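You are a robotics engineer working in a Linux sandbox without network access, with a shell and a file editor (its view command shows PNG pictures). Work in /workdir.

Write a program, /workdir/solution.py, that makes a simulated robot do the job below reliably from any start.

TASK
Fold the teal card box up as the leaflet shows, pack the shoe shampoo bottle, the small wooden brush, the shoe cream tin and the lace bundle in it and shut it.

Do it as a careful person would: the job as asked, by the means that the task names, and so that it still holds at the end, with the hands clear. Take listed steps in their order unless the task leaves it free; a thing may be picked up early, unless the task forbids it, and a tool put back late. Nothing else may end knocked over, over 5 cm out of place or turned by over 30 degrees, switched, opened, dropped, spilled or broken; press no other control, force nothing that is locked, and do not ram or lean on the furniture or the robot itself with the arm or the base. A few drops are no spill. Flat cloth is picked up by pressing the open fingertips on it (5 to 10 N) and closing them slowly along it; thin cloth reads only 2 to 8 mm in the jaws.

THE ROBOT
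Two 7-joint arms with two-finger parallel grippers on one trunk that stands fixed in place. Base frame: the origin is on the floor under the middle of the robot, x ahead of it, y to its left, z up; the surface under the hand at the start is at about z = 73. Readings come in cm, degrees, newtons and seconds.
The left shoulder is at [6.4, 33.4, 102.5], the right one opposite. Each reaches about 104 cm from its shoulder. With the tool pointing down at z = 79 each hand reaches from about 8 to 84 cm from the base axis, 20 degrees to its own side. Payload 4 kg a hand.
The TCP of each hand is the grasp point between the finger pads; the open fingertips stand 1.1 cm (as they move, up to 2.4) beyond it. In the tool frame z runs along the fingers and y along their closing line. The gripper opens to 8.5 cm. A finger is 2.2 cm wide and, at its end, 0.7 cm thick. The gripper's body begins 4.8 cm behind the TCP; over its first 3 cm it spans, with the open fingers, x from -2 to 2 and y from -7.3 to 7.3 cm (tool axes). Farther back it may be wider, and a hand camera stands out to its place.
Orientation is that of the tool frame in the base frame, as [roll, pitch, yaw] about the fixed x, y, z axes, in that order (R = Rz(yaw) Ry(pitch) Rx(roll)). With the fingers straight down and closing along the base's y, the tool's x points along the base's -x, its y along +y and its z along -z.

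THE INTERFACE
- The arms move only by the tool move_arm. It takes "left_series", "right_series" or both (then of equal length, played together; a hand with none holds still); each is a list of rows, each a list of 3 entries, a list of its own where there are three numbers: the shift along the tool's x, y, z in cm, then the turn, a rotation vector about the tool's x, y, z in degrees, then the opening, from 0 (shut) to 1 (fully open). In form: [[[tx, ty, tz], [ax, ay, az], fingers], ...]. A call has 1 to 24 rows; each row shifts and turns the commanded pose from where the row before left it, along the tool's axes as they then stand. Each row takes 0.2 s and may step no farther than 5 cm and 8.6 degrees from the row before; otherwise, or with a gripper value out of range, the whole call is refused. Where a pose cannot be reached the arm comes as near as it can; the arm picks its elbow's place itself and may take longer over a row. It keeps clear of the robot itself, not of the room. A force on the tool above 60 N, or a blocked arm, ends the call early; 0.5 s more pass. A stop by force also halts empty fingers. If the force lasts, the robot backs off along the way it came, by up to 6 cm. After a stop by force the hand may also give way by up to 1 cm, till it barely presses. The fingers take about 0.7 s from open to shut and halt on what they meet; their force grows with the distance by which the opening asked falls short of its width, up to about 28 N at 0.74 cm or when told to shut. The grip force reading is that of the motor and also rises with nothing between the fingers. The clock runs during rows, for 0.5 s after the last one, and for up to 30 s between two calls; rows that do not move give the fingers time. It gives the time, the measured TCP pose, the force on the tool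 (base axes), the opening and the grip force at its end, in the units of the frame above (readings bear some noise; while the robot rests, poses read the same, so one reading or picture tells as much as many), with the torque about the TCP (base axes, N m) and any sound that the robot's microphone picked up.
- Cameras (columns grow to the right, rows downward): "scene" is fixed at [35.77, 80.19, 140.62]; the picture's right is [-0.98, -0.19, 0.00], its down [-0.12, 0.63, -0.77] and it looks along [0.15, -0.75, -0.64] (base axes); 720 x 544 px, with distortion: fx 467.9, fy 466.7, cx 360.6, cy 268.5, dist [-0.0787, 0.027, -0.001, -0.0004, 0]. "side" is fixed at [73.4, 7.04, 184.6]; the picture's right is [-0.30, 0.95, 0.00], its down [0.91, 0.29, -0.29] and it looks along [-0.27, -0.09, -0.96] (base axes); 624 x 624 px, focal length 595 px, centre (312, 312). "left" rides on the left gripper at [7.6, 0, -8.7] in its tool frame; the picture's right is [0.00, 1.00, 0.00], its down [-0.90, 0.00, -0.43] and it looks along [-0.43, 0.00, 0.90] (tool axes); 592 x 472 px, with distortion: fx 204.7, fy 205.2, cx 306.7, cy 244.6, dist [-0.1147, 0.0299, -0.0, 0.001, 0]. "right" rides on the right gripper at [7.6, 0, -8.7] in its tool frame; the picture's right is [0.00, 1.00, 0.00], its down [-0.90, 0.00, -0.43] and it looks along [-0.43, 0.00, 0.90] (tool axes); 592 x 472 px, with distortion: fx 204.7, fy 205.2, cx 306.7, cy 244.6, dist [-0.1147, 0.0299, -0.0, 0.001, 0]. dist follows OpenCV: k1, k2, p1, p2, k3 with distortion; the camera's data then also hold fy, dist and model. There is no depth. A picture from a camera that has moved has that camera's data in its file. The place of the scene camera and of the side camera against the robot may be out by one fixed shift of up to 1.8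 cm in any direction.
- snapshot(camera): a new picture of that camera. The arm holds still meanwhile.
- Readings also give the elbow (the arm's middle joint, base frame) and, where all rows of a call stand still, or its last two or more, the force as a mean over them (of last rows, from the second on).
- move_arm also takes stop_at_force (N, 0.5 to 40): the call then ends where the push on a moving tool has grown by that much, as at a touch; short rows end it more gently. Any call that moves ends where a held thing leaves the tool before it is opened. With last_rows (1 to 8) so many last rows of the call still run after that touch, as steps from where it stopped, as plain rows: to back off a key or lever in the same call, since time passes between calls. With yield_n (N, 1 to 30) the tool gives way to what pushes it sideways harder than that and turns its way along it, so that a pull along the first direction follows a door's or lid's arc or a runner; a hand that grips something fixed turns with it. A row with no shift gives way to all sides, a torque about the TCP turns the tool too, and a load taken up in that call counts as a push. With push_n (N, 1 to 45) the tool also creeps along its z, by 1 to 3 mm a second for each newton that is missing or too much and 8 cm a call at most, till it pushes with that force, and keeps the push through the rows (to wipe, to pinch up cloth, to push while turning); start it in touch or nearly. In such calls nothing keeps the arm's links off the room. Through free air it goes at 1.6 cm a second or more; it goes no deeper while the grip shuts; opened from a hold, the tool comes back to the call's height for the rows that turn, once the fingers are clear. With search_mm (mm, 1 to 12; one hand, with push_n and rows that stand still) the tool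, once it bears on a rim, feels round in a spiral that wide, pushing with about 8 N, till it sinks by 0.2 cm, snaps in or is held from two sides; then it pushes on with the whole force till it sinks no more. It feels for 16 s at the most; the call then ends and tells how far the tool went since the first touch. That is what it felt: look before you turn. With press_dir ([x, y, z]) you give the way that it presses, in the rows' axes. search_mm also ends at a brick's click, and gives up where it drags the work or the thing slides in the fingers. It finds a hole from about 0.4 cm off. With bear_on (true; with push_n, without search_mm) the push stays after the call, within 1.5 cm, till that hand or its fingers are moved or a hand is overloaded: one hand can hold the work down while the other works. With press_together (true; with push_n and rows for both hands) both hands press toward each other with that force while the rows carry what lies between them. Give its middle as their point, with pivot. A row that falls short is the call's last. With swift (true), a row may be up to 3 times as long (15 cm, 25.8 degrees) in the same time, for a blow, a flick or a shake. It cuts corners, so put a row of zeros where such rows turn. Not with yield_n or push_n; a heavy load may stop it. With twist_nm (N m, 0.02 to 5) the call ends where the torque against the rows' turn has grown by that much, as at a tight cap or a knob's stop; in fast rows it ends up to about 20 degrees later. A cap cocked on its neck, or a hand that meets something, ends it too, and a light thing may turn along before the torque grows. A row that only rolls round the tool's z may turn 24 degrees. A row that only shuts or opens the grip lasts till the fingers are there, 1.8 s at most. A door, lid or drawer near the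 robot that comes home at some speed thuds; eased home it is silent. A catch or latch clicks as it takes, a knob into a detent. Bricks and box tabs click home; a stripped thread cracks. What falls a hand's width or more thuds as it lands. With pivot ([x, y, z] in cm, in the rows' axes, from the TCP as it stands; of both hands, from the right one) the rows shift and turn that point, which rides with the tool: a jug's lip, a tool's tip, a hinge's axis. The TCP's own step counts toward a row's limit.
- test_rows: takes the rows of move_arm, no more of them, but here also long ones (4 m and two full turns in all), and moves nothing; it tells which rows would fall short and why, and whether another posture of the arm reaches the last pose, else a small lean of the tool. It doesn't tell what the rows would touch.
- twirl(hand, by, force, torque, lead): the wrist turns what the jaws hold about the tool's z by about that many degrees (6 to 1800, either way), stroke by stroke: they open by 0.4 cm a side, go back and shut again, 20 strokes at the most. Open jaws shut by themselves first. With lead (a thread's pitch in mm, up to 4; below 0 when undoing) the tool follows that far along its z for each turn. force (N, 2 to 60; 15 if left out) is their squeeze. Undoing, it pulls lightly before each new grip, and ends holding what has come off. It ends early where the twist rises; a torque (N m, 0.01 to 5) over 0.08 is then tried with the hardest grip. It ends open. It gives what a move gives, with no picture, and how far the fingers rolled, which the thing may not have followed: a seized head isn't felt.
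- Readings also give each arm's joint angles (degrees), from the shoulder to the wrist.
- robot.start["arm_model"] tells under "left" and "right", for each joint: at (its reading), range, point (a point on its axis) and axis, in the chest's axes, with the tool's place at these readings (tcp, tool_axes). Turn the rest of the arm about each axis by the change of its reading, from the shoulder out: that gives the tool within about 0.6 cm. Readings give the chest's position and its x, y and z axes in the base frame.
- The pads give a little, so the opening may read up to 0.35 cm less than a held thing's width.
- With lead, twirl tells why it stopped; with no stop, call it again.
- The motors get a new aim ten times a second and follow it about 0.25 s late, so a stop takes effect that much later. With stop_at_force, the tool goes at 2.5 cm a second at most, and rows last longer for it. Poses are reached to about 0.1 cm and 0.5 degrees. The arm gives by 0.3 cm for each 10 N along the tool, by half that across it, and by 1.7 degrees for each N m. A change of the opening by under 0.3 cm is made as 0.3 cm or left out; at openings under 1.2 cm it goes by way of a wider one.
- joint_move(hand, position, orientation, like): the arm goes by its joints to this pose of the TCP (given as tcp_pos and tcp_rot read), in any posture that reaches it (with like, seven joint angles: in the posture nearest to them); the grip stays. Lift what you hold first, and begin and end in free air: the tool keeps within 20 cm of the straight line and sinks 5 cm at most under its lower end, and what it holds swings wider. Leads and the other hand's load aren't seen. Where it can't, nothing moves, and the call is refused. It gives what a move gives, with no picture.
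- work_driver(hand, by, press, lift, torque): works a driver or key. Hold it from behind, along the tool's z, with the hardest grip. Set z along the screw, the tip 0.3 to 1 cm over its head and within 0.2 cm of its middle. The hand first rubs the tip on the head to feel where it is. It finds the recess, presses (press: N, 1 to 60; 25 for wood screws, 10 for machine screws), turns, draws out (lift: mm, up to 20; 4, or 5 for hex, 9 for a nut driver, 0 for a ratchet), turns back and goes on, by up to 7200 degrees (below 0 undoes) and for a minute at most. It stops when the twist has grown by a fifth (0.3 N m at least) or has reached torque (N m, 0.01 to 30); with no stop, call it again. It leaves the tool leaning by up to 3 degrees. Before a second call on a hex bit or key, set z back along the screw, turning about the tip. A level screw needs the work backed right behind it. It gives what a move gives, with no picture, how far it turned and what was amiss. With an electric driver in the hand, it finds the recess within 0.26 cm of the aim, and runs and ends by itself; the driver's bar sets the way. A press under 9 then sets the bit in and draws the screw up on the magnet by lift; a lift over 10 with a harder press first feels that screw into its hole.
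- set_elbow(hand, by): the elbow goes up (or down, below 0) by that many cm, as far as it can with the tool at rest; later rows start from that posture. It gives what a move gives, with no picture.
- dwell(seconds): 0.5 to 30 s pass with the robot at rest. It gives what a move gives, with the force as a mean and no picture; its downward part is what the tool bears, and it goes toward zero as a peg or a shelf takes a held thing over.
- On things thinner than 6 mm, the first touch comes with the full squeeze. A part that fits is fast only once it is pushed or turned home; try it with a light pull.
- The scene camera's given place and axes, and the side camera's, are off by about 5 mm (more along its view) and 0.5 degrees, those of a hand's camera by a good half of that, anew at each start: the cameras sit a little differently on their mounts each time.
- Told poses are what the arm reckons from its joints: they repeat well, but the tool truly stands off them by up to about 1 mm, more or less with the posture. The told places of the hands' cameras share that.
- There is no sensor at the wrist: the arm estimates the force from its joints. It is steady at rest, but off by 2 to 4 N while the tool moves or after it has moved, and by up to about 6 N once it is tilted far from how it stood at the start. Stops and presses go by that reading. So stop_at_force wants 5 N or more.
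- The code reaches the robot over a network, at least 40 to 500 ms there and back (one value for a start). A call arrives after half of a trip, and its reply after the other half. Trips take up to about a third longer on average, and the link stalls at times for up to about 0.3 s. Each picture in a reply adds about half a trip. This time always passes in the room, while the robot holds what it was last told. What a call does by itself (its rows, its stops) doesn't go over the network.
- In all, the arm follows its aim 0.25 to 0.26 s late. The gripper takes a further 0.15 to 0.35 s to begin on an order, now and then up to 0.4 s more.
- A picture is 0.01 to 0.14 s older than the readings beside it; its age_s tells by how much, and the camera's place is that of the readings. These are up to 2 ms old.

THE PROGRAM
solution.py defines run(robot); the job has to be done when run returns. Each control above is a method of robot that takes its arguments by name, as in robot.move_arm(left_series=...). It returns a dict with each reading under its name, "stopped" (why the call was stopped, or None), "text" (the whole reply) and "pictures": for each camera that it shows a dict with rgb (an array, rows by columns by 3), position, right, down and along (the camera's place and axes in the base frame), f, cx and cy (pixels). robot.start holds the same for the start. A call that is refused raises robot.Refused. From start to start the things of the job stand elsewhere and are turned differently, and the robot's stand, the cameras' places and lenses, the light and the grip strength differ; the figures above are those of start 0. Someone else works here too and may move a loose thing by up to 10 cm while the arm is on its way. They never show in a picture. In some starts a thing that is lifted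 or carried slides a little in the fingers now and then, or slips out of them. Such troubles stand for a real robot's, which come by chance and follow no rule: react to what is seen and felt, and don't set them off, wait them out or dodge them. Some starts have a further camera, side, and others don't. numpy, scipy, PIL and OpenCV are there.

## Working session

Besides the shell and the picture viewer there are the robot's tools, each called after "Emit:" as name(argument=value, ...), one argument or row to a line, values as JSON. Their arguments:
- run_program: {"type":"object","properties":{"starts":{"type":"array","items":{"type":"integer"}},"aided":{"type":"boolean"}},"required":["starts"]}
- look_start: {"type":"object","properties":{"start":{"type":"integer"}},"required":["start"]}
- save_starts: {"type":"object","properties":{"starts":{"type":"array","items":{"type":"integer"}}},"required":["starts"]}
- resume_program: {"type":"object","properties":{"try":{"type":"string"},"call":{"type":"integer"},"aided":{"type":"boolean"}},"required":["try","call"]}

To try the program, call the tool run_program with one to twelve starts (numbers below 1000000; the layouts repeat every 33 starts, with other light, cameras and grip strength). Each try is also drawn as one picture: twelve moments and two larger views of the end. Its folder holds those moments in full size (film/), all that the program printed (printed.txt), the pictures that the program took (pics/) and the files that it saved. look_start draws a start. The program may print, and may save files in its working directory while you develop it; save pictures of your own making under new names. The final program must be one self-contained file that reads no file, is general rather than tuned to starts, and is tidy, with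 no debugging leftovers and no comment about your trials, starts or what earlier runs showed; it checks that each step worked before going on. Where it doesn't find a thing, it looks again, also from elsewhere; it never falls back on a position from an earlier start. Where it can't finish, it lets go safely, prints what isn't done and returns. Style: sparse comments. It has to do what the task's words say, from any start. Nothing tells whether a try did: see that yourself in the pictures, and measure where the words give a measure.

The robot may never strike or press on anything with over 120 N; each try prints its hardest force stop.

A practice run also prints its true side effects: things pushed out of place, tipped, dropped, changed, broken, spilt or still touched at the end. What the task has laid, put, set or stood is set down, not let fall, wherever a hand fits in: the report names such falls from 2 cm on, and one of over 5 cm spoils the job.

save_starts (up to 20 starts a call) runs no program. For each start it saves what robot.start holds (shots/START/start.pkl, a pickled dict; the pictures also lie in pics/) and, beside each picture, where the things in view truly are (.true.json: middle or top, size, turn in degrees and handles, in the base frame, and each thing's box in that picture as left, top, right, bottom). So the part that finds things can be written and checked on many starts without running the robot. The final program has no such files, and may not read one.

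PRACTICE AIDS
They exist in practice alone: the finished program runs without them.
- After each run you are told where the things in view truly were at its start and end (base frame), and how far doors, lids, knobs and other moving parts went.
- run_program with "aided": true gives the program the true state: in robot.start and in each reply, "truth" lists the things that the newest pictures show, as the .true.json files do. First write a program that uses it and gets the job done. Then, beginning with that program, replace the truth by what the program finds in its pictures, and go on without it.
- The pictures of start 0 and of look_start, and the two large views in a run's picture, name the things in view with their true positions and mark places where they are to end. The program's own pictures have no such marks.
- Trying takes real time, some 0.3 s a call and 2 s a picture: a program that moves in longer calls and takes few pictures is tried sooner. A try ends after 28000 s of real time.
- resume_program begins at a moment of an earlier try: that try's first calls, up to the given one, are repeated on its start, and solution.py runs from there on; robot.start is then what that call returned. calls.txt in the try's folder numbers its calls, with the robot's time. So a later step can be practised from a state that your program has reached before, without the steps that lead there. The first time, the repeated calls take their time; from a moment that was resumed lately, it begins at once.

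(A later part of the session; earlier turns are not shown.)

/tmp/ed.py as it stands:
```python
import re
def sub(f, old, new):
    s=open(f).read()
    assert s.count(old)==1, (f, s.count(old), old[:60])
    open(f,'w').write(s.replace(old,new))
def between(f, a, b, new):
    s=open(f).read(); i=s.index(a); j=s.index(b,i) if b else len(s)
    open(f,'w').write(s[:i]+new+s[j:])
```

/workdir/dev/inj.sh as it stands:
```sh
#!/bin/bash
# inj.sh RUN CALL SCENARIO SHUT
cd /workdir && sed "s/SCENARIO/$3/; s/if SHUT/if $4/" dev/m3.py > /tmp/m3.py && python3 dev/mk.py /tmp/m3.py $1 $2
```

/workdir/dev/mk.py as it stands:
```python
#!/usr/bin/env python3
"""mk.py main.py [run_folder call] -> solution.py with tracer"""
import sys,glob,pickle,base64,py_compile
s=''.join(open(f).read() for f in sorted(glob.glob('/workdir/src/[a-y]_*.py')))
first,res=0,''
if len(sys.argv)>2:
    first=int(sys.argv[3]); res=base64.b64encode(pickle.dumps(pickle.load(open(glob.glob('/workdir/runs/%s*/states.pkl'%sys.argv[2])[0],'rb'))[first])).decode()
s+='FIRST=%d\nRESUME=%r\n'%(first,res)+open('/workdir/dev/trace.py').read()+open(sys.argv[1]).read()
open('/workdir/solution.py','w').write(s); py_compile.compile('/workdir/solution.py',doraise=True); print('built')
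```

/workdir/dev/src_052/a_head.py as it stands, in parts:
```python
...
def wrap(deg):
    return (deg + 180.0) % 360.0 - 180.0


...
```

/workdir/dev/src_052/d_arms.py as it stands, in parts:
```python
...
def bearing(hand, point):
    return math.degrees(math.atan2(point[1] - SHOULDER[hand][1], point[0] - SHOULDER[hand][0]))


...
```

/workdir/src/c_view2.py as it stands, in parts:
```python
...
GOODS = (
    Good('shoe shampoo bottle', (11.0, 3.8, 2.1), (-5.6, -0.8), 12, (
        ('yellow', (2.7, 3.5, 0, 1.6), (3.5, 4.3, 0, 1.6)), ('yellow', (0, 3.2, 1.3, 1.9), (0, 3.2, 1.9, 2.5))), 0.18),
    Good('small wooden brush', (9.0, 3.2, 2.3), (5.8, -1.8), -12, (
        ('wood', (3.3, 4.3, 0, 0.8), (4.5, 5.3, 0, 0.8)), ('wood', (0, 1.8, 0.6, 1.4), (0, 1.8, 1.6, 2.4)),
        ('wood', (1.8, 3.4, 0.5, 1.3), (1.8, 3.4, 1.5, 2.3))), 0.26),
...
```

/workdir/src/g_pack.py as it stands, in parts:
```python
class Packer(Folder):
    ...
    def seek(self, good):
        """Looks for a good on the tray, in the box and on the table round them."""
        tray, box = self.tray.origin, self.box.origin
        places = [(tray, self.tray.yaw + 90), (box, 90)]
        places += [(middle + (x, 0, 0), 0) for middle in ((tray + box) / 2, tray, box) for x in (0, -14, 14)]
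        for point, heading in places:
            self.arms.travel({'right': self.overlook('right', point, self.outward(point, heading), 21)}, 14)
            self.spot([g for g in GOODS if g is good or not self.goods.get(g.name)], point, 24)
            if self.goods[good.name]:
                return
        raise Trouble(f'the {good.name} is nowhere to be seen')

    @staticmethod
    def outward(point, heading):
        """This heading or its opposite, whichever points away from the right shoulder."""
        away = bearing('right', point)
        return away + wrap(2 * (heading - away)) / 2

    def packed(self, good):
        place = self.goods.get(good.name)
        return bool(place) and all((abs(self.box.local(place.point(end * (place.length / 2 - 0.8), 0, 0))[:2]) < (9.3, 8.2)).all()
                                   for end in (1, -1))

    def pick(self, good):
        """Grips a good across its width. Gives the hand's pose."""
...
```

```bash
cd /workdir && python3 - <<'E'
exec(open('/workdir/tools/ed.py').read())
f='/workdir/src/g_pack.py'
sub(f,"""        for point, heading in places:
""","""        self.goods = {other.name: self.goods[other.name] for other in GOODS if self.packed(other)}
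        for point, heading in places:
""")
sub(f,"[g for g in GOODS if g is good or not self.goods.get(g.name)]","[*(other for other in GOODS if other is not good and not self.goods.get(other.name)), good]")
sub(f,'''    @staticmethod
    def outward(point, heading):
        """This heading or its opposite, whichever points away from the right shoulder."""
        away = bearing('right', point)
''','''    def outward(self, point, heading):
        """This heading or its opposite, whichever points away from the right shoulder or, in doubt, needs less turning."""
        away = bearing('right', point)
        away += 0.1 * wrap(self.arms.aim['right'].heading - away)
''')
E
dev/inj.sh 052_start73 277 "dict(bottle=['wall'], brush=['wall',0.1], bundle=[0.15,'wall'], tin=['wall',0.95])" True
```

```text
built
```

Emit:
resume_program(
  try="052_start73",
  call=277,
  aided=true,
)

```text
start 73: the program ran to its end; ended at 1056 s after 255 calls; force stops 0; side effects: kit brush was dropped, not set down; small wooden brush was let fall 5 cm into its place; picture: runs/056_start73/film.png
truly, at the start (base frame, cm): teal card box middle [60.6, 23.8, 73.1], turned -24.0 degrees; shoe shampoo bottle middle [56.2, -26.4, 74.4], turned 35.0 degrees; teal card box inside top [60.7, 23.9, 73.3], turned -24.0 degrees; small wooden brush middle [59.9, -31.9, 74.5], turned 30.0 degrees; shoe cream tin middle [63.6, -37.8, 74.4], turned 33.0 degrees; lace bundle middle [67.4, -43.6, 74.3], turned 37.0 degrees; cream goods tray middle [61.7, -34.8, 73.6], turned 33.0 degrees; teal card box inner wall middle [53.0, 6.9, 73.1], turned to 0.0 degrees (shut 90.0, open 0.0); teal card box left front ear middle [43.9, 18.5, 73.1], turned to -0.0 degrees (shut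 90.0, open 0.0); teal card box wall top middle [54.3, 9.8, 73.1], turned to -0.0 degrees (shut 90.0, open 0.0); teal card box front wall middle [55.6, 12.8, 73.1], turned to -0.0 degrees (shut 90.0, open 0.0); teal card box left side middle [48.8, 29.2, 73.1], turned to 0.0 degrees (shut 90.0, open 0.0); teal card box right front ear middle [67.6, 7.6, 73.1], turned to -0.0 degrees (shut 90.0, open 0.0)
truly, at the end (base frame, cm): teal card box middle [50.5, 3.5, 73.1], turned 1.0 degrees; shoe shampoo bottle middle [45.1, 5.4, 74.3], turned 92.0 degrees; teal card box inside top [50.5, 3.7, 73.3], turned 1.0 degrees; small wooden brush middle [51.2, -10.2, 74.1], turned 173.0 degrees; shoe cream tin middle [63.6, -37.8, 74.4], turned 33.0 degrees; lace bundle middle [67.4, -43.6, 74.3], turned 37.0 degrees; teal card box lid flap middle [50.1, 32.6, 88.0], turned to 45.7 degrees (shut 90.0, open 0.0); teal card box wall top middle [50.6, -5.4, 79.0], turned to 83.7 degrees (shut 90.0, open 0.0); teal card box front wall middle [50.6, -5.7, 76.1], turned to 89.5 degrees (shut 90.0, open 0.0); teal card box inner wall middle [50.6, -5.0, 76.2], turned to 95.5 degrees (shut 90.0, open 0.0); teal card box right front ear middle [57.9, -5.2, 76.1], turned to 89.6 degrees (shut 90.0, open 0.0); teal card box left lid wing middle [40.7, 23.8, 83.1], turned to 95.0 degrees (shut 90.0, open 0.0); teal card box lid middle [50.2, 24.8, 81.0], turned to -0.8 degrees (shut 90.0, open 0.0); teal card box left side middle [40.3, 3.4, 76.1], turned to 88.9 degrees (shut 90.0, open 0.0); teal card box right lid wing middle [59.7, 24.1, 83.1], turned to 95.3 degrees (shut 90.0, open 0.0); cream goods tray middle [61.7, -34.8, 73.6], turned 33.0 degrees
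truly, parts that move: teal card box inner wall turns from 90 (shut) to 0 (open) degrees: 0 at the start, 0 to 95.5 on the way, 95.5 at the end; teal card box left front ear turns from 90 (shut) to 0 (open) degrees: -0 at the start, -0 to 89.6 on the way, 89.6 at the end; teal card box wall top turns from 90 (shut) to 0 (open) degrees: -0 at the start, -0 to 83.8 on the way, 83.7 at the end; teal card box front wall turns from 90 (shut) to 0 (open) degrees: -0 at the start, -0 to 89.5 on the way, 89.5 at the end; teal card box left side turns from 90 (shut) to 0 (open) degrees: 0 at the start, 0 to 88.9 on the way, 88.9 at the end; teal card box right front ear turns from 90 (shut) to 0 (open) degrees: -0 at the start, -0 to 89.6 on the way, 89.6 at the end; teal card box lid flap turns from 90 (shut) to 0 (open) degrees: 45.7 at the start, 45.7 to 45.7 on the way, 45.7 at the end; teal card box right side turns from 90 (shut) to 0 (open) degrees: 88.9 at the start, 88.9 to 88.9 on the way, 88.9 at the end
pack the shoe shampoo bottle: injected drop
pack the small wooden brush: injected drop
pack the small wooden brush: the small wooden brush does not stay in place
pack the small wooden brush: the small wooden brush does not stay in place
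pack the small wooden brush: the small wooden brush does not stay in place
pack the small wooden brush: the small wooden brush does not stay in place
GAVE UP could not pack the small wooden brush
end 528 1048.3 ['pack the shoe shampoo bottle', 'pack the small wooden brush', 'pack the small wooden brush', 'pack the small wooden brush', 'pack the small wooden brush']
```

```bash
cd /workdir; grep "SPOT\|DROPPED" runs/056_start73/trace.txt | grep -o "^[0-9]* \|brush .*\|DROPPED.*" | tr '\n' ' ' | sed 's/cpu[0-9.]* /\n/g' | cut -c1-200 | sed -n '5,16p'; python3 - <<'E'
import glob
from PIL import Image
import numpy as np
fs=sorted(glob.glob('/workdir/runs/056_start73/pics/*right.png'))
ims=[np.array(Image.open(f).convert('RGB'))[:330,100:500] for f in fs[-6:-3]]
Image.fromarray(np.hstack(ims)).save('/tmp/o.png')
E
```

```text
351  brush sc0.28 err(25.9 -15.2 -10) TRUE [51.2, -10.2, 74.1] t180 
353  brush NONE TRUE [51.2, -10.2, 74.1] t180 
355  brush NONE TRUE [51.2, -10.2, 74.1] t180 
357  brush sc0.28 err(26.0 -15.2 -13) TRUE [51.2, -10.2, 74.1] t180 
359  brush NONE TRUE [51.2, -10.2, 74.1] t180 
361  brush NONE TRUE [51.2, -10.2, 74.1] t180 
363  brush sc0.28 err(26.0 -15.2 -13) TRUE [51.2, -10.2, 74.1] t180 
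365  brush NONE TRUE [51.2, -10.2, 74.1] t180 
367  brush NONE TRUE [51.2, -10.2, 74.1] t180 
369  brush sc0.28 err(26.0 -15.2 -10) TRUE [51.2, -10.2, 74.1] t180 
371  brush NONE TRUE [51.2, -10.2, 74.1] t180 
373  brush NONE TRUE [51.2, -10.2, 74.1] t180 
```

View /tmp/o.png

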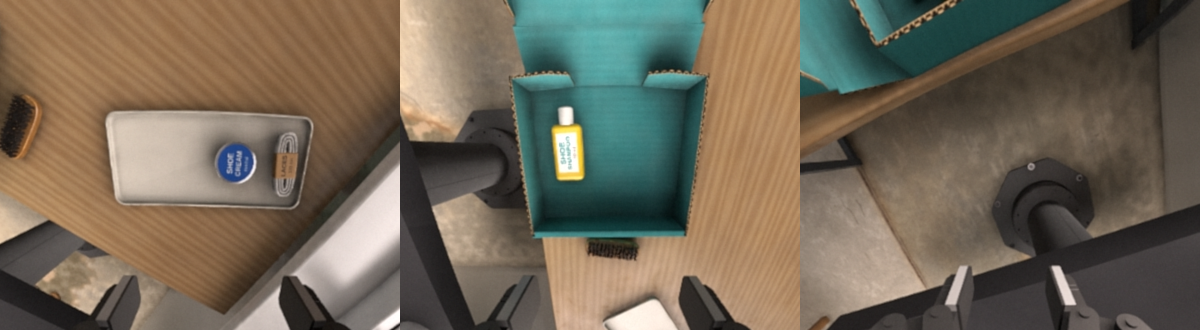

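```bash
cd /workdir && ls src dev tools && wc -l src/*.py && cat dev/final.sh dev/inj.sh
```

```text
dev:
base.py
build.sh
core.py
dbg.py
e1.py
e10.py
e11.py
e12.py
e13.py
e2.py
e3.py
e4.py
e5.py
e6.py
e7.py
e8.py
e9.py
final.sh
inj.sh
m1.py
m2.py
m3.py
mk.py
r.py
src_052
src_ctx3
src_ctx5
src_ctx6
trace.py

src:
a_head.py
b_card.py
c_view.py
c_view2.py
d_arms.py
e_job.py
f_fold.py
g_pack.py
z_run.py

tools:
alllooks.py
cam.py
cast.py
dry.py
ed.py
goods.py
goodtest.py
lib.py
ov.py
pry.py
relook.py
showlook.py
sum.sh
tile.py
traytest.py
   67 src/a_head.py
   86 src/b_card.py
  248 src/c_view.py
  109 src/c_view2.py
  233 src/d_arms.py
  224 src/e_job.py
  341 src/f_fold.py
  208 src/g_pack.py
   12 src/z_run.py
 1528 total
#!/bin/bash
cd /workdir && cat src/*.py | grep -v "found.score = score" > solution.py && python3 -m py_compile solution.py && echo "final built: $(wc -l < solution.py) lines"
#!/bin/bash
# inj.sh RUN CALL SCENARIO SHUT
cd /workdir && sed "s/SCENARIO/$3/; s/if SHUT/if $4/" dev/m3.py > /tmp/m3.py && python3 dev/mk.py /tmp/m3.py $1 $2
```

```bash
cd /workdir && cat src/g_pack.py src/z_run.py
```

```text
class Packer(Folder):
    """Packing the goods and shutting the lid."""

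    def base(self, point):
        """The height of the surface under a point."""
        if (abs(self.tray.local(point)[:2]) < (13.75, 6.25)).all():
            return 0.4
        return CARD if (abs(self.box.local(point)[:2]) < (10, 9)).all() else 0.0

    def spot(self, goods, near, radius):
        """Notes where the right hand's camera sees these goods. One that has been handled may have tumbled."""
        view = self.view('right')
        for good in goods:
            others = [place for name, place in self.goods.items() if place and name != good.name]
            place = find_good(view, good, others, near, radius, self.base(near))
            if not place and good.name in self.handled:
                place = find_lump(view, self.box, self.tray, others, near, radius, self.edge)
            self.goods[good.name] = place

    def seek(self, good):
        """Looks for a good on the tray, in the box and on the table round them."""
        tray, box = self.tray.origin, self.box.origin
        places = [(tray, self.tray.yaw + 90), (box, 90)]
        places += [(middle + (x, 0, 0), 0) for middle in ((tray + box) / 2, tray, box) for x in (0, -14, 14)]
        self.goods = {other.name: self.goods[other.name] for other in GOODS if self.packed(other)}
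        for point, heading in places:
            self.arms.travel({'right': self.overlook('right', point, self.outward(point, heading), 21)}, 14)
            self.spot([*(other for other in GOODS if other is not good and not self.goods.get(other.name)), good], point, 24)
            if self.goods[good.name]:
                return
        raise Trouble(f'the {good.name} is nowhere to be seen')

    def outward(self, point, heading):
        """This heading or its opposite, whichever points away from the right shoulder or, in doubt, needs less turning."""
        away = bearing('right', point)
        away += 0.1 * wrap(self.arms.aim['right'].heading - away)
        return away + wrap(2 * (heading - away)) / 2

    def packed(self, good):
        place = self.goods.get(good.name)
        return bool(place) and all((abs(self.box.local(place.point(end * (place.length / 2 - 0.8), 0, 0))[:2]) < (9.3, 8.2)).all()
                                   for end in (1, -1))

    def pick(self, good):
        """Grips a good across its width. Gives the hand's pose."""
        arms = self.arms

        def grip(z, width=None):
            place = self.goods[good.name]
            heading = bearing('right', place.origin) if place.round else self.outward(place.origin, place.yaw)
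            tip = place.point(0, 0, self.base(place.origin) + 0.7 + z)
            pose = Pose(tip, heading, width=width or place.width + 1.5).reachable('right')
            return pose.raised(0.9 * sin(abs(pose.lean @ way(heading + 90)[:2])))

        for _ in range(5):
            if not self.goods.get(good.name):
                self.seek(good)
            before, hover = self.goods[good.name].origin, grip(10)
            arms.travel({'right': hover.but(tip=hover.tip - way(hover.heading) * 3)}, 11)
            self.spot([good], before, 13)
            if self.goods[good.name] and np.linalg.norm(self.goods[good.name].origin - before) < 2:
                if abs(wrap(grip(10).heading - hover.heading)) < 20:
                    break
        else:
            raise Trouble(f'the {good.name} does not stay in place')
        self.handled.add(good.name)
        tumbled = self.goods[good.name].tumbled
        arms.go('right', grip(6), grip(6 if tumbled else 2.4), settle=1)
        try:
            arms.go('right', grip(0), stop_at_force=14)
        except Trouble:
            if not tumbled:
                raise
        arms.go('right', arms.aim['right'].but(width=(good.height if tumbled else good.width) - 0.8), settle=4)
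        if not self.grips() or arms.width('right') > good.width + (1.3 if tumbled else 0.5):
            raise Trouble(f'the {good.name} is not between the fingers')
        self.goods[good.name] = None
        return arms.aim['right']

    def grips(self):
        return self.arms.width('right') > self.arms.aim['right'].width + 0.25

    def set_down(self, pose):
        """Lowers the good in the fingers until it touches, at about this pose, and lets go."""
        arms = self.arms
        arms.go('right', pose.raised(1.4), speed=10, settle=1)
        try:
            arms.go('right', pose.raised(-0.3), stop_at_force=8)
        except Trouble:
            if not self.grips():
                raise
        arms.loaded = False
        down = arms.actual('right').but(width=arms.width('right') + 1)
        arms.go('right', down.raised(0.1), settle=3)
        arms.go('right', down.but(tip=down.tip - down.axes()[:, 2] * 8))

    def pack(self, good, _):
        arms = self.arms

        def over(z):
            x, y = good.place
            z += CARD + 0.7 * cos(good.lean) + good.width / 2 * sin(abs(good.lean))
            return self.box.pose((x + 0.7 * sin(good.lean), y, z), 90, (good.lean, home.lean @ way(home.heading)[:2]), home.width)

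        arms.travel({'left': self.watch()}, 27, settle=0)
        home = self.pick(good)
        arms.loaded = True
        try:
            arms.go('right', home.raised(2), speed=10)
            arms.go('right', home.above(9), over(7.8), settle=1)
            if not self.grips():
                raise Trouble(f'the {good.name} slipped out of the fingers')
            if self.look('left') > 0.3:
                self.approach(lambda: {'right': over(7.8)}, ['left'], 9, anywhere=True)
            self.set_down(over(0))
        except Trouble:
            if arms.loaded and self.grips():
                arms.go('right', arms.aim['right'].above(10), home.above(10))
                self.set_down(home)
            raise
        self.count_packed([good])

    def count_packed(self, goods):
        self.arms.travel({'right': self.overlook('right', self.box.point(0, -1, 0), self.box.yaw + 90, 15)}, 9)
        self.spot(goods, self.box.origin, 14)

    def front_finger(self, r, z, lean):
        return self.box.crease('front').pose((r + 1.1 * cos(lean), 0, z - 1.1 * sin(lean)), 0, (lean, 0))

    def crease_lid(self):
        """With one finger, pushes the back wall upright and bends the lid over the box."""
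        arms, crease = self.arms, self.box.crease('back')

        def at(r, z):
            return crease.pose((r + 1.1, 0, z), 0)

        def lid(angle, along):
            return at(0.15 * cos(angle) - along * sin(angle), 5.96 + along * cos(angle) + 0.15 * sin(angle))

        arms.go('left', at(23.5, 24), at(23.5, 7))
        arms.go('left', *[at(23.1 * cos(back) + 0.15, 23.1 * sin(back) - 2.5) for back in range(25, 91, 5)],
                *[lid(angle, 14.6 - angle / 15) for angle in range(5, 61, 5)], speed=8)
        arms.wait(3)
        arms.go('left', *[lid(angle, 11) for angle in range(50, -1, -10)], at(12, 19), speed=8)
        self.box.folds.update({'back': 45.0, 'lid': 30.0})

    def shut(self, _):
        """The open left hand brings the lid down while a right finger steers the flap behind the front wall."""
        arms, finger = self.arms, self.front_finger

        def jaws(r, z, lean):
            return self.box.crease('back').pose((r - 4 * cos(lean), 0, z + 4 * sin(lean)), -90, (lean, 0), 8)

        arms.travel({'left': self.watch().above(self.clearance() + 2)}, self.clearance() + 2, settle=0)
        self.approach(lambda: {'right': finger(2, 13, 45)}, HANDS, 13)
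        arms.go('right', finger(2, 5, 45), finger(0.2, 5, 45))
        arms.go('left', self.box.crease('back').pose((21, 0, self.clearance() + 6), 0))
        if self.box.folds['lid'] < 20:
            self.crease_lid()
        else:
            arms.go('left', self.box.crease('back').pose((19, 0, 19), 0))
        arms.go('left', jaws(14, 12, 40), jaws(13, 5.5, 60))
        arms.go('left', jaws(4, 5.5, 60), jaws(1.5, 4.5, 60), jaws(0.15, 3.5, 55), jaws(0.15, 3.5, 43), speed=5, settle=1)
        self.box.folds.update({'back': 88.0, 'lid': 62.0})
        arms.go('right', finger(5, 5, 45), finger(6, 9, 8))
        arms.go('right', finger(2.3, 9.2, 8), finger(1.2, 8.3, 8), finger(0, 7.2, 8), finger(-1.3, 6.9, 8), speed=3, settle=1)
        for lean in (37, 31):
            arms.go('left', jaws(0.15, 3.5, lean), speed=3, settle=1)
        arms.go('right', finger(3, 7.5, 8), speed=4)
        arms.go('left', jaws(0.15, 3.5, 24), speed=3, settle=1)
        arms.go('left', jaws(2, 9, 24), jaws(6, 16, 24))
        arms.go('right', finger(3, 12, 0), finger(-4, 12, 0))
        arms.go('right', finger(-4, 5.9, 0), speed=5, settle=1)
        arms.wait(4)
        arms.go('right', finger(-4, 7, 0), speed=2)
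        self.box.folds.update({'back': 88.0, 'lid': 91.0, 'flap': 88.0})
        self.check_lid()

    def check_lid(self):
        """Looks at the lid from both sides, once it has had time to spring back."""
        self.arms.travel({'left': self.overlook('left', self.box.point(-14, 0, 0), -90, 22),
                          'right': self.overlook('right', self.box.point(14, -1, 0), 90, 22)}, 22)
        self.arms.wait(3)
        self.look(*HANDS, ranges={'lid': (30, 96), 'back': (36, 90)})

    def is_shut(self):
        return self.box.folds['back'] > 80 and self.box.folds['back'] + self.box.folds['lid'] > 174

    def fill(self):
        for _ in range(3):
            for good in GOODS:
                self.attempt(f'pack the {good.name}', partial(self.pack, good), partial(self.packed, good), tries=5)
            self.count_packed(GOODS)
            if all(map(self.packed, GOODS)):
                return
        raise Trouble('could not keep all goods in the box')

    def close(self):
        self.step('shut the lid', self.shut, self.is_shut, {'back': (12, 90), 'lid': (0, 96), 'flap': (20, 100)})

    def leave(self):
        self.withdraw()
        try:
            self.arms.travel({hand: self.rest(hand).above(30) for hand in HANDS}, 30)
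        except Trouble:
            pass


def run(robot):
    job = Packer(robot)
    left = {'find the blank and the tray': job.survey, 'fold the box up': job.fold,
            'pack the goods': job.fill, 'shut the lid': job.close}
    try:
        for name, stage in list(left.items()):
            stage()
            del left[name]
    except (Trouble, robot.Refused) as trouble:
        print(f'Stopped: {trouble}. Not done: {", ".join(left)}.')
    finally:
        job.leave()
```

```bash
cd /workdir && cat src/a_head.py src/b_card.py src/c_view.py src/c_view2.py
```

```text
"""Folds the teal card box, packs the four goods in it and shuts it."""
import math
import re
from functools import partial

import cv2
import numpy as np
from scipy.spatial.transform import Rotation

HANDS = ('left', 'right')
OTHER = {'left': 'right', 'right': 'left'}
SHOULDER = {'left': np.array([6.4, 33.4, 102.5]), 'right': np.array([6.4, -33.4, 102.5])}
FOLDED, STRETCHED = 25.4, 70.8
FULL = 8.5
TABLE = 73.0
UP = np.array([0.0, 0.0, 1.0])


class Trouble(Exception):
    pass


def sin(deg):
    return math.sin(math.radians(deg))


def cos(deg):
    return math.cos(math.radians(deg))


def wrap(deg):
    return (deg + 180.0) % 360.0 - 180.0


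def turn(vector):
    return Rotation.from_rotvec(np.asarray(vector, float), degrees=True).as_matrix()


def rotvec(matrix):
    return Rotation.from_matrix(matrix).as_rotvec(degrees=True)


def way(deg):
    return np.array([cos(deg), sin(deg), 0.0])


class Frame:
    """Level axes on the table."""

    def __init__(self, x, y, yaw):
        self.origin = np.array([x, y, TABLE], float)
        self.yaw = float(yaw)
        self.axes = turn([0, 0, yaw])

    def point(self, *p):
        return self.origin + self.axes @ np.array(p, float)

    def local(self, p):
        return (np.asarray(p, float) - self.origin) @ self.axes

    def pose(self, tip, heading, lean=(0.0, 0.0), width=0.0):
        return Pose(self.point(*tip), heading + self.yaw, self.axes[:2, :2] @ np.array(lean, float), width)

    def at(self, x, y, yaw):
        return Frame(*self.point(x, y, 0)[:2], self.yaw + yaw)


# The blank in its own axes: x across it, y from the front wall to the lid.
CARD = 0.3


class Panel:
    def __init__(self, parent, hinge, outward, outline):
        self.parent, self.outward = parent, outward
        self.hinge = np.array([*hinge, CARD / 2])
        corners = np.array(outline, float)
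        if cv2.contourArea(corners.astype(np.float32), True) < 0:
            corners = corners[::-1]
        rim, out = [], []
        for a, b in zip(corners, np.roll(corners, -1, 0)):
            length = np.linalg.norm(b - a)
            count = max(1, round(length / 0.8))
            rim += [a + (b - a) * (i + 0.5) / count for i in range(count)]
            out += [[(b - a)[1] / length, -(b - a)[0] / length, 0.0]] * count
        self.rim = np.c_[rim, np.full(len(rim), CARD / 2)]
        self.out = np.array(out)
        self.border = np.array([[*(a + (b - a) * k / 4), CARD / 2]
                                for a, b in zip(corners, np.roll(corners, -1, 0)) for k in range(4)])
        low, high = corners.min(0), corners.max(0)
        count = np.maximum(np.round((high - low) / 2.8), 1).astype(int)
        grid = (np.stack(np.meshgrid(*map(np.arange, count)), -1).reshape(-1, 2) + 0.5) * (high - low) / count + low
        inside = [p for p in grid if cv2.pointPolygonTest(corners.astype(np.float32), tuple(p), False) > 0]
        self.inside = np.c_[inside, np.full(len(inside), CARD / 2)]


def mirrored(half):
    return half + [(-x, y) for x, y in reversed(half)]


def cut_panels():
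    panels = {
        'floor': Panel(None, (0, 0), 0, mirrored([(10.15, -9.16), (10.15, 9.15)])),
        'front': Panel('floor', (0, -9.16), -90, mirrored([(10.15, -9.16), (10.15, -14.97)])),
        'top': Panel('front', (0, -14.97), -90, mirrored([(9.8, -14.97), (9.8, -15.65)])),
        'inner': Panel('top', (0, -15.65), -90, mirrored(
            [(9.8, -15.65), (9.5, -21.35), (7.3, -21.35), (7.1, -21.68), (4.1, -21.68), (3.9, -21.35)])),
        'back': Panel('floor', (0, 9.15), 90, mirrored([(10.15, 9.15), (10.15, 14.96)])),
        'lid': Panel('back', (0, 14.96), 90, mirrored([(9.7, 14.96), (9.7, 32.25)])),
        'flap': Panel('lid', (0, 32.25), 90, mirrored([(9.25, 32.25), (8.1, 37.5)]))}
    wing = [(9.7, 15.6), (11.4, 16.3), (12.6, 17.5), (13.8, 19.3), (14.8, 21.3), (14.8, 29.8), (9.7, 31.8)]
    ear = [(10.4, 8.82), (15.85, 8.82), (15.85, 12.8), (14.8, 14.85), (10.4, 14.85)]
    for s in (1, -1):
        panels['side', s] = Panel('floor', (s * 10.15, 0), 90 - s * 90,
                                  [(s * x, y) for x, y in ((10.15, -8.82), (15.95, -8.82), (15.95, 8.82), (10.15, 8.82))])
        panels['wing', s] = Panel('lid', (s * 9.7, 25.5), 90 - s * 90, [(s * x, y) for x, y in wing])
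        for e in (1, -1):
            panels['ear', s, e] = Panel(('side', s), (s * 13, e * 8.82), e * 90, [(s * x, e * y) for x, y in ear])
    return panels


PANELS = cut_panels()


class Box(Frame):
    """Where the blank lies and how far each panel is folded up."""

    def __init__(self, x, y, yaw, folds=None):
        super().__init__(x, y, yaw)
        self.folds = dict(folds or dict.fromkeys(PANELS, 0.0))

    def moved(self, x, y, yaw):
        return Box(x, y, yaw, self.folds)

    def crease(self, name):
        """Axes on a panel's crease, with x pointing out along the flat panel."""
        return self.at(*PANELS[name].hinge[:2], PANELS[name].outward)

    def placed(self):
        """For each panel the rotation and shift from the flat blank to the base frame."""
        out = {None: (self.axes, self.origin)}
        for name, panel in PANELS.items():
            axes, shift = out[panel.parent]
            if self.folds[name]:
                fold = turn(way(panel.outward - 90) * self.folds[name])
                axes, shift = axes @ fold, shift + axes @ (panel.hinge - fold @ panel.hinge)
            out[name] = axes, shift
        del out[None]
        return out

    def points(self, kind):
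        return np.vstack([getattr(PANELS[name], kind) @ axes.T + shift for name, (axes, shift) in self.placed().items()])


class View:
    """A picture and its camera. The correction is a shift and a turn of the camera on its mount."""

    def __init__(self, camera, picture, correction=np.zeros(6)):
        self.camera = camera
        self.told = np.array(picture['position'], float), np.array([picture[k] for k in ('right', 'down', 'along')], float)
        self.focal = np.array([picture['f'], picture.get('fy') or picture['f']])
        self.centre = np.array([picture['cx'], picture['cy']])
        self.dist = np.zeros(5) if picture.get('dist') is None else np.array(picture['dist'], float)
        self.correct(correction)
        self.rgb = cv2.GaussianBlur(np.asarray(picture['rgb'])[..., :3].astype(np.float32), (0, 0), 0.6)
        self.rgb *= self.balance()
        red, green, blue = np.moveaxis(self.rgb, 2, 0)
        self.teal = (green - red) / (green + red + 20)
        self.warm = (red - blue) / (red + blue + 20)
        pixels = np.stack(np.meshgrid(*map(np.arange, red.shape[::-1])), -1)
        self.blobs = cv2.connectedComponents(((self.teal > 0.15) & self.bare(pixels)).astype(np.uint8))[1]

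    def balance(self):
        """Gains that take the colour cast out, by the bare wood in front of the robot."""
        x, y = np.meshgrid(np.arange(45, 72, 0.5), np.arange(-45, 55, 0.5))
        pixels = self.project(np.stack([x, y, np.full(x.shape, TABLE)], -1))
        colours = np.log(self.sample(self.rgb, pixels)[self.bare(pixels)] + 1)
        hues = colours - colours[:, 1:2]
        wood = (hues[:, 0] > 0.02) & (hues[:, 0] - hues[:, 2] > 0.22) & (colours[:, 1] > 3.8)
        return np.exp(np.array([0.21, 0, -0.3]) - np.median(hues[wood], 0)) if wood.sum() > 200 else 1.0

    def correct(self, correction):
        self.position = self.told[0] + correction[:3] @ self.told[1]
        self.axes = turn(correction[3:]) @ self.told[1]

    def project(self, points):
        d = (np.asarray(points, float) - self.position) @ self.axes.T
        depth = np.maximum(d[..., 2], 1e-3)
        x, y = d[..., 0] / depth, d[..., 1] / depth
        far = np.maximum(np.hypot(x, y) / 2.4, 1)
        x, y = x / far, y / far
        k1, k2, p1, p2, k3 = self.dist
        r2 = x * x + y * y
        scale = 1 + r2 * (k1 + r2 * (k2 + r2 * k3))
        return np.stack([x * scale + 2 * p1 * x * y + p2 * (r2 + 2 * x * x),
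                         y * scale + p1 * (r2 + 2 * y * y) + 2 * p2 * x * y], -1) * self.focal + self.centre

    def sample(self, image, pixels, outside=0.0):
        pixels = pixels.astype(np.float32)
        return cv2.remap(image, pixels[..., 0], pixels[..., 1], cv2.INTER_LINEAR,
                         borderMode=cv2.BORDER_CONSTANT, borderValue=[outside] * 3)

    def rim_points(self, box):
        """The rims of the panels' faces that look toward this camera, and the outward directions there."""
        rims, outs, borders = [], [], []
        for name, (axes, shift) in box.placed().items():
            panel = PANELS[name]
            facing = (self.position - axes @ panel.hinge - shift) @ axes[:, 2]
            shift = shift + axes[:, 2] * math.copysign(CARD / 2, facing)
            rims.append(panel.rim @ axes.T + shift)
            outs.append(panel.out @ axes.T)
            borders.append(panel.border @ axes.T + shift)
        return np.vstack(rims), np.vstack(outs), borders

    def silhouette(self, borders):
        mask = np.zeros(self.teal.shape, np.uint8)
        for border in borders:
            cv2.fillPoly(mask, [np.round(self.project(border) * 8).astype(np.int32)], 1, shift=3)
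        return mask

    def bare(self, pixels):
        """Whether these pixels are clear of the hand that carries the camera."""
        slope = (pixels - self.centre) / self.focal
        return (slope[..., 1] < 0.12 + 0.6 * np.maximum(abs(slope[..., 0]) - 0.6, 0)) | (self.camera not in HANDS)

    def match(self, box, reach):
        """Pairs the model's outline with the teal outline in the picture, up to reach (cm) away."""
        rims, outs, borders = self.rim_points(box)
        mask = self.silhouette(borders)
        pixels = self.project(rims)
        normals = np.vstack([axes[:, 2] + 0 * PANELS[name].rim for name, (axes, _) in box.placed().items()])
        along = self.project(rims + np.cross(normals, outs) * 0.1) - pixels
        across = along[:, ::-1] * [1, -1] / np.maximum(np.linalg.norm(along, axis=1, keepdims=True), 1e-9)
        across *= np.sign(np.sum(across * (self.project(rims + outs * 0.1) - pixels), 1, keepdims=True))
        probe = pixels[:, None] + across[:, None] * np.array([2.5, 4.5])[:, None]
        index = np.flatnonzero(self.sample(mask.astype(np.float32), probe, 1.0).max(1) < 0.3)
        if not len(index):
            return index, pixels[index], across[index], 0
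        pixels, across = pixels[index], across[index]
        scale = self.focal[0] / np.linalg.norm(rims[index] - self.position, axis=1)
        limit = np.clip(reach * scale, 2, 40)
        steps = np.arange(-limit.max() - 2, limit.max() + 2.1, 0.5)
        line = pixels[:, None] + across[:, None] * steps[:, None]
        teal = self.sample(self.teal, line, np.nan)
        light = self.sample(self.rgb, line).sum(2)
        inner, outer = teal[:, :-8], teal[:, 8:]
        fall = np.nan_to_num(teal[:, 2:-6] - teal[:, 6:-2])
        steps = steps[4:-4]
        good = (inner > 0.1) & (outer < 0.06) & (light[:, 8:] > 0.45 * light[:, :-8]) & (abs(steps) <= limit[:, None])
        good[:, 1:-1] &= (fall[:, 1:-1] >= fall[:, :-2]) & (fall[:, 1:-1] >= fall[:, 2:]) & (fall[:, 1:-1] > 0.05)
        good[:, [0, -1]] = False
        rows = np.flatnonzero(good.any(1))
        best = np.where(good, abs(steps), np.inf).argmin(1)[rows]
        a, b, c = (fall[rows, best + k] for k in (-1, 0, 1))
        offset = steps[best] + 0.25 * (a - c) / np.minimum(a - 2 * b + c, -1e-6)
        return index[rows], pixels[rows] + across[rows] * offset[:, None], across[rows], len(index)


def search_box(views, box, shift, swing):
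    """Tries places within shift (cm) and swing (degrees) for the one that covers most teal and least wood."""
    body = (box.points('inside') - box.origin) @ box.axes
    maps = [np.clip(v.teal / 0.15, 0, 1) - np.clip((v.warm - 0.1) / 0.1, 0, 1) for v in views]
    while True:
        step = max(shift / 8, 0.5)
        grid = np.arange(-shift, shift + 1e-6, step)
        places = box.origin + np.array([(x, y, 0) for x in grid for y in grid])
        best = []
        for yaw in box.yaw + np.linspace(-swing, swing, 2 * math.ceil(swing / step / 2.5) + 1):
            points = places[:, None] + body @ turn([0, 0, yaw]).T
            score = sum(v.sample(m, v.project(points)).mean(1) for v, m in zip(views, maps))
            best.append((score.max(), *places[score.argmax()][:2], yaw))
        box = box.moved(*max(best)[1:])
        if step <= 1:
            return box
        shift, swing = step * 1.5, min(swing, step * 4)


def fit_box(views, box, loose=None, reach=2.0, corrections=None):
    """Fits the box's place, the folds in loose (name: doubt in degrees) and, if given, the cameras' corrections.

    The result's seen is the length of outline that fits, its doubt the largest uncertainty of its place (both cm).
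    """
    loose = loose or {}
    cameras = list(corrections or {})
    prior = np.r_[box.origin[:2], box.yaw, 0.0, [box.folds[n] for n in loose], np.zeros(6 * len(cameras))]
    spread = np.r_[3.0, 3.0, 8.0, 0.1, list(loose.values()), np.tile([0.25, 0.25, 0.5, 0.25, 0.25, 0.25], len(cameras))]

    def unpack(p):
        for view in views:
            if view.camera in cameras:
                corrections[view.camera] = p[4 + len(loose):].reshape(-1, 6)[cameras.index(view.camera)]
                view.correct(corrections[view.camera])
        return Box(*p[:3], {**box.folds, **dict(zip(loose, p[4:]))})

    def misses(p, matches):
        model = unpack(p)
        return np.concatenate([np.sum((v.project(v.rim_points(model)[0][index]) - goal) * across, 1) + p[3]
                               for v, (index, goal, across, _) in zip(views, matches)])

    p = prior.copy()
    for near in [r for r in (reach, reach, reach * 0.7, reach * 0.5, reach * 0.3) if r > 0.5] + [0.5, 0.4, 0.4]:
        matches = [view.match(unpack(p), near) for view in views]
        miss = misses(p, matches)
        slope = np.stack([(misses(p + d, matches) - miss) / 0.01 for d in np.eye(len(p)) * 0.01], 1)
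        change = np.zeros(len(p))
        for width in (near * 6, near * 3, near * 2, near * 2):
            weight = 1 / (1 + ((miss + slope @ change) / width) ** 2) ** 2
            normal = slope.T @ (slope * weight[:, None]) + np.diag(spread ** -2.0)
            change = np.linalg.solve(normal, (prior - p) / spread ** 2 - slope.T @ (miss * weight))
        p = p + change
    result = unpack(p)
    doubt = np.sqrt(np.diag(np.linalg.inv(normal)))
    result.seen = 0.8 * np.sum(abs(misses(p, matches)) < 1.2)
    result.share = result.seen / max(0.8 * sum(m[3] for m in matches), 1)
    result.doubt = max(doubt[0], doubt[1], doubt[2] / 4)
    return result


def mismatch(views, box):
    """The share of the box's picture that the model contradicts."""
    wrong = total = 0
    for view in views:
        mask = view.silhouette(view.rim_points(box)[2]) > 0
        blob = np.isin(view.blobs, np.unique(view.blobs[mask & (view.blobs > 0)]))
        wood = cv2.connectedComponents((view.warm > 0.18).astype(np.uint8))[1]
        table = np.isin(wood, np.unique(wood[~mask & (wood > 0)]))
        wrong += np.sum(blob & ~mask) + np.sum(mask & table)
        total += np.sum(blob | mask & table)
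    return wrong / max(total, 1)


def scan_folds(views, box, ranges):
    """Tries each named fold through its range and keeps what fits the pictures best."""
    for name, (low, high) in ranges.items():
        trials = [Box(*box.origin[:2], box.yaw, {**box.folds, name: angle})
                  for angle in [box.folds[name], *np.linspace(low, high, math.ceil((high - low) / 12) + 1)]]
        box = min(trials, key=lambda trial: mismatch(views, trial) + (0.002 if trial is not trials[0] else 0))
    return box


def locate(views, box, loose, ranges):
    """The box near where it was, or None."""
    for shift in (0, 4, 14):
        guess = search_box(views, box, shift, 2.5 * shift) if shift else box
        if ranges:
            guess = scan_folds(views, fit_box(views, guess, loose, 1.0), ranges)
        found = fit_box(views, guess, loose)
        found.wrong = mismatch(views, found)
        if found.seen > 28 and found.wrong < 0.06 and found.doubt < 0.25:
            return found
    return None


def find_blank(views):
    """The flat blank anywhere on the table, or None."""
    guesses = [search_box(views, Box(56, 18, yaw), 32, 90) for yaw in (0, 180)]
    fits = [fit_box(views, guess, corrections={view.camera: None for view in views}) for guess in guesses]
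    best = max(fits, key=lambda box: box.seen)
    return best if best.share > 0.5 and best.seen > 80 else None


def find_edge(views):
    """The x of the table's near edge, or None."""
    xs, ys = np.arange(18, 56, 0.1), np.arange(-40, 55, 1.0)
    points = np.stack(np.broadcast_arrays(xs[:, None], ys, TABLE), -1)
    score = 0
    for view in views:
        pixels = view.project(points)
        warm, teal = view.sample(view.warm, pixels, np.nan), view.sample(view.teal, pixels, np.nan)
        rise = np.where((teal[:-8] < 0.05) & (warm[8:] > 0.15), np.clip(warm[8:] - warm[:-8], -0.15, 0.15), 0)
        score = score + np.nan_to_num(rise).mean(1)
    return xs[score.argmax() + 4] if score.max() > 0.02 else None


def rounded_box(x, y, length, width, radius):
    """Signed distance to a rounded rectangle."""
    dx, dy = abs(x) - length / 2 + radius, abs(y) - width / 2 + radius
    return np.hypot(np.maximum(dx, 0), np.maximum(dy, 0)) + np.minimum(np.maximum(dx, dy), 0) - radius


def find_tray(views):
    """Axes on the goods' tray, x along it, or None."""
    step = 0.4
    x, y = np.meshgrid(np.arange(15, 105, step), np.arange(-70, 20, step))
    total = weight = 0
    for view in views:
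        pixels = view.project(np.stack([x, y, np.full(x.shape, TABLE + 1)], -1))
        known = (view.sample(view.rgb, pixels).sum(2) > 170) * view.bare(pixels) * (view.sample(view.teal, pixels) < 0.1)
        total = total + known * np.clip((view.sample(view.warm, pixels) - 0.17) / 0.08, -1, 1)
        weight = weight + known
    wood = (total / np.maximum(weight, 1)).astype(np.float32)
    u, v = np.meshgrid(*[np.arange(-45, 46) * step] * 2)
    best = []
    for yaw in range(0, 180, 4):
        depth = rounded_box(u * cos(yaw) + v * sin(yaw), v * cos(yaw) - u * sin(yaw), 27.5, 12.5, 1.5)
        outer, inner = abs(depth - 1.2) < 0.8, abs(depth + 0.9) < 0.6
        score = cv2.filter2D(wood, -1, (outer / outer.sum() - inner / inner.sum()).astype(np.float32),
                             borderType=cv2.BORDER_CONSTANT)
        best.append((score.max(), x.flat[score.argmax()], y.flat[score.argmax()], yaw))
    return Frame(*max(best)[1:]) if max(best)[0] > 0.95 else None


class Good:
    """One of the goods: its size, its place in the box, and the steps in colour across its outline.

    A step is (feature, inner patch, outer patch), a patch is (x from, x to, y from, y to) in one quarter of the top.
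    """

    def __init__(self, name, size, place, lean, steps, least):
        self.name, self.place, self.lean, self.least = name, place, lean, least
        self.length, self.width, self.height = size
        self.steps = steps


GOODS = (
    Good('shoe shampoo bottle', (11.0, 3.8, 2.1), (-5.6, -0.8), 12, (
        ('yellow', (2.7, 3.5, 0, 1.6), (3.5, 4.3, 0, 1.6)), ('yellow', (0, 3.2, 1.3, 1.9), (0, 3.2, 1.9, 2.5))), 0.18),
    Good('small wooden brush', (9.0, 3.2, 2.3), (5.8, -1.8), -12, (
        ('wood', (3.3, 4.3, 0, 0.8), (4.5, 5.3, 0, 0.8)), ('wood', (0, 1.8, 0.6, 1.4), (0, 1.8, 1.6, 2.4)),
        ('wood', (1.8, 3.4, 0.5, 1.3), (1.8, 3.4, 1.5, 2.3))), 0.26),
    Good('lace bundle', (8.4, 2.8, 1.8), (0.2, -2.8), 0, (
        ('tan', (0.6, 1.6, 0, 1.2), (1.6, 2.6, 0, 1.2)), ('tan', (0, 1.4, 0, 1.2), (2.6, 3.8, 0, 0.8)),
        ('cord', (1.7, 3.3, 0.3, 1.3), (1.7, 3.3, 1.5, 2.3)), ('wood', (0, 1.4, 0.6, 1.4), (0, 1.4, 1.6, 2.4))), 0.19),
    Good('shoe cream tin', (5.4, 5.4, 2.0), (0.0, 5.0), 0, (
        ('blue', (1.7, 2.5, 0, 0.8), (2.5, 3.3, 0, 0.8)), ('blue', (0, 0.8, 1.7, 2.5), (0, 0.8, 2.5, 3.3)),
        ('blue', (1.1, 1.7, 1.1, 1.7), (1.9, 2.5, 1.9, 2.5))), 0.12))


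class Place(Frame):
    """Axes on a good, x along it, with its size as seen from above."""

    def __init__(self, x, y, yaw, length, width, tumbled=False):
        super().__init__(x, y, yaw)
        self.length, self.width, self.tumbled = length, width, tumbled
        self.round = length < width + 1

    def covers(self, points, margin):
        x, y, _ = np.moveaxis(self.local(points), -1, 0)
        return rounded_box(x, y, self.length, self.width, 1) < margin


def colour_features(rgb):
    red, green, blue = np.moveaxis(rgb, 2, 0)
    warm = (red - blue) / (red + blue + 20)
    light = np.log(red + green + blue + 20)
    yellow = np.clip((2 * green - red - blue) / (2 * green + red + blue + 20) / 0.12 - 0.15, 0, 1) * (warm > 0.2)
    tan = np.clip(warm / 0.24, 0, 1.7) * (1 - yellow)
    return {'yellow': yellow, 'tan': tan, 'wood': tan + 0.6 * light,
            'cord': light + 5 * abs(light - cv2.blur(light, (3, 3))) - 0.5 * abs(warm) / 0.24,
            'blue': np.clip((blue - green) / (blue + green + 20) / 0.18, 0, 1) * (warm < -0.06)}


def find_good(view, good, others, near, radius, base):
    """The place of a good that lies flat at height base, within radius of a point and clear of the others, or None."""
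    def best(middle, yaw, radius, step, strict=0.85):
        span = np.arange(-round((radius + 5.6) / step), round((radius + 5.6) / step) + 1) * step
        x, y = np.meshgrid(span, span)
        frame = Frame(*middle[:2], yaw)
        points = np.stack([x, y, np.full(x.shape, base + good.height - 0.2)], -1) @ frame.axes.T + frame.origin
        pixels = view.project(points)
        features = colour_features(view.sample(view.rgb, pixels))
        shown = view.sample(np.ones_like(view.teal), pixels) * view.bare(pixels)

        def mean(image, patch, sx, sy):
            size = [max(round((patch[i + 1] - patch[i]) / step), 1) for i in (0, 2)]
            shift = [sign * (patch[i] + patch[i + 1]) / 2 / step + 0.5 * (1 - n % 2)
                     for i, sign, n in zip((0, 2), (sx, sy), size)]
            return cv2.warpAffine(cv2.blur(image, size), np.c_[np.eye(2), shift], image.shape,
                                  flags=cv2.INTER_LINEAR | cv2.WARP_INVERSE_MAP)

        steps = np.array([mean(features[name], inner, sx, sy) - mean(features[name], outer, sx, sy)
                          for name, inner, outer in good.steps for sx in (1, -1) for sy in (1, -1)])
        whole = cv2.blur(shown, (round(good.length * 0.8 / step), round(good.width / step))) > 0.9
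        free = np.all([np.hypot(x, y) <= radius, *(~place.covers(points, -0.6) for place in others)], 0)
        score = ((1 - strict) * steps.mean(0) + strict * steps.min(0)) * whole * free
        return score.max(), *frame.point(x.flat[score.argmax()], y.flat[score.argmax()], 0)[:2], yaw

    round_top = good.length == good.width
    _, *middle, yaw = max(best(near, yaw, radius, 0.25) for yaw in range(0, 45 if round_top else 180, 10))
    score, *middle, yaw = max(best(middle, yaw + d, 0.5, 0.1) for d in (-6, -3, 0, 3, 6))
    found = Place(*max(best(middle, yaw + d, 0.5, 0.1, 0.1) for d in range(-6, 7, 2))[1:], good.length, good.width)
    found.score = score
    return found if score > good.least else None


def find_lump(view, box, tray, others, near, radius, edge):
    """The largest patch near a point that is not card, table, tray or one of the other goods, or None."""
    step = 0.2
    span = np.arange(-radius - 6, radius + 6, step)
    x, y = np.meshgrid(near[0] + span, near[1] + span)
    points = np.stack([x, y, np.full(x.shape, TABLE + 2.5)], -1)
    pixels = view.project(points)
    warm, teal = view.sample(view.warm, pixels, np.nan), view.sample(view.teal, pixels)
    card = cv2.erode(view.silhouette(view.rim_points(box)[2]), np.ones((5, 5))).astype(np.float32)
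    depth = rounded_box(*np.moveaxis(tray.local(points), 2, 0)[:2], 27.5, 12.5, 1.5)
    ground = (abs(warm - 0.28) < 0.16) & (depth > -1.5) | (abs(warm - 0.08) < 0.11) & (depth < 2)
    plain = (teal > 0.15) & (colour_features(view.sample(view.rgb, pixels))['blue'] < 0.6) | ground & (view.sample(card, pixels) < 0.5)
    for place in others:
        plain |= place.covers(points, 0.7)
    shown = np.isfinite(warm) & view.bare(pixels) & (x > edge + 1.5)
    odd = cv2.morphologyEx((shown & ~plain).astype(np.uint8), cv2.MORPH_OPEN, cv2.getStructuringElement(cv2.MORPH_ELLIPSE, (7, 7)))
    outlines = cv2.findContours(odd, cv2.RETR_EXTERNAL, cv2.CHAIN_APPROX_NONE)[0]
    for outline in sorted(outlines, key=cv2.contourArea, reverse=True):
        middle, size, yaw = cv2.minAreaRect(outline)
        shift = span[0] + np.array(middle) * step
        width, length = np.sort(size) * step + step
        if cv2.contourArea(outline) * step ** 2 > 7 and width < 7 and length < 14 and np.linalg.norm(shift) < radius:
            return Place(*(near[:2] + shift), yaw + 90 * (size[1] > size[0]), length, width, True)
    return None
```

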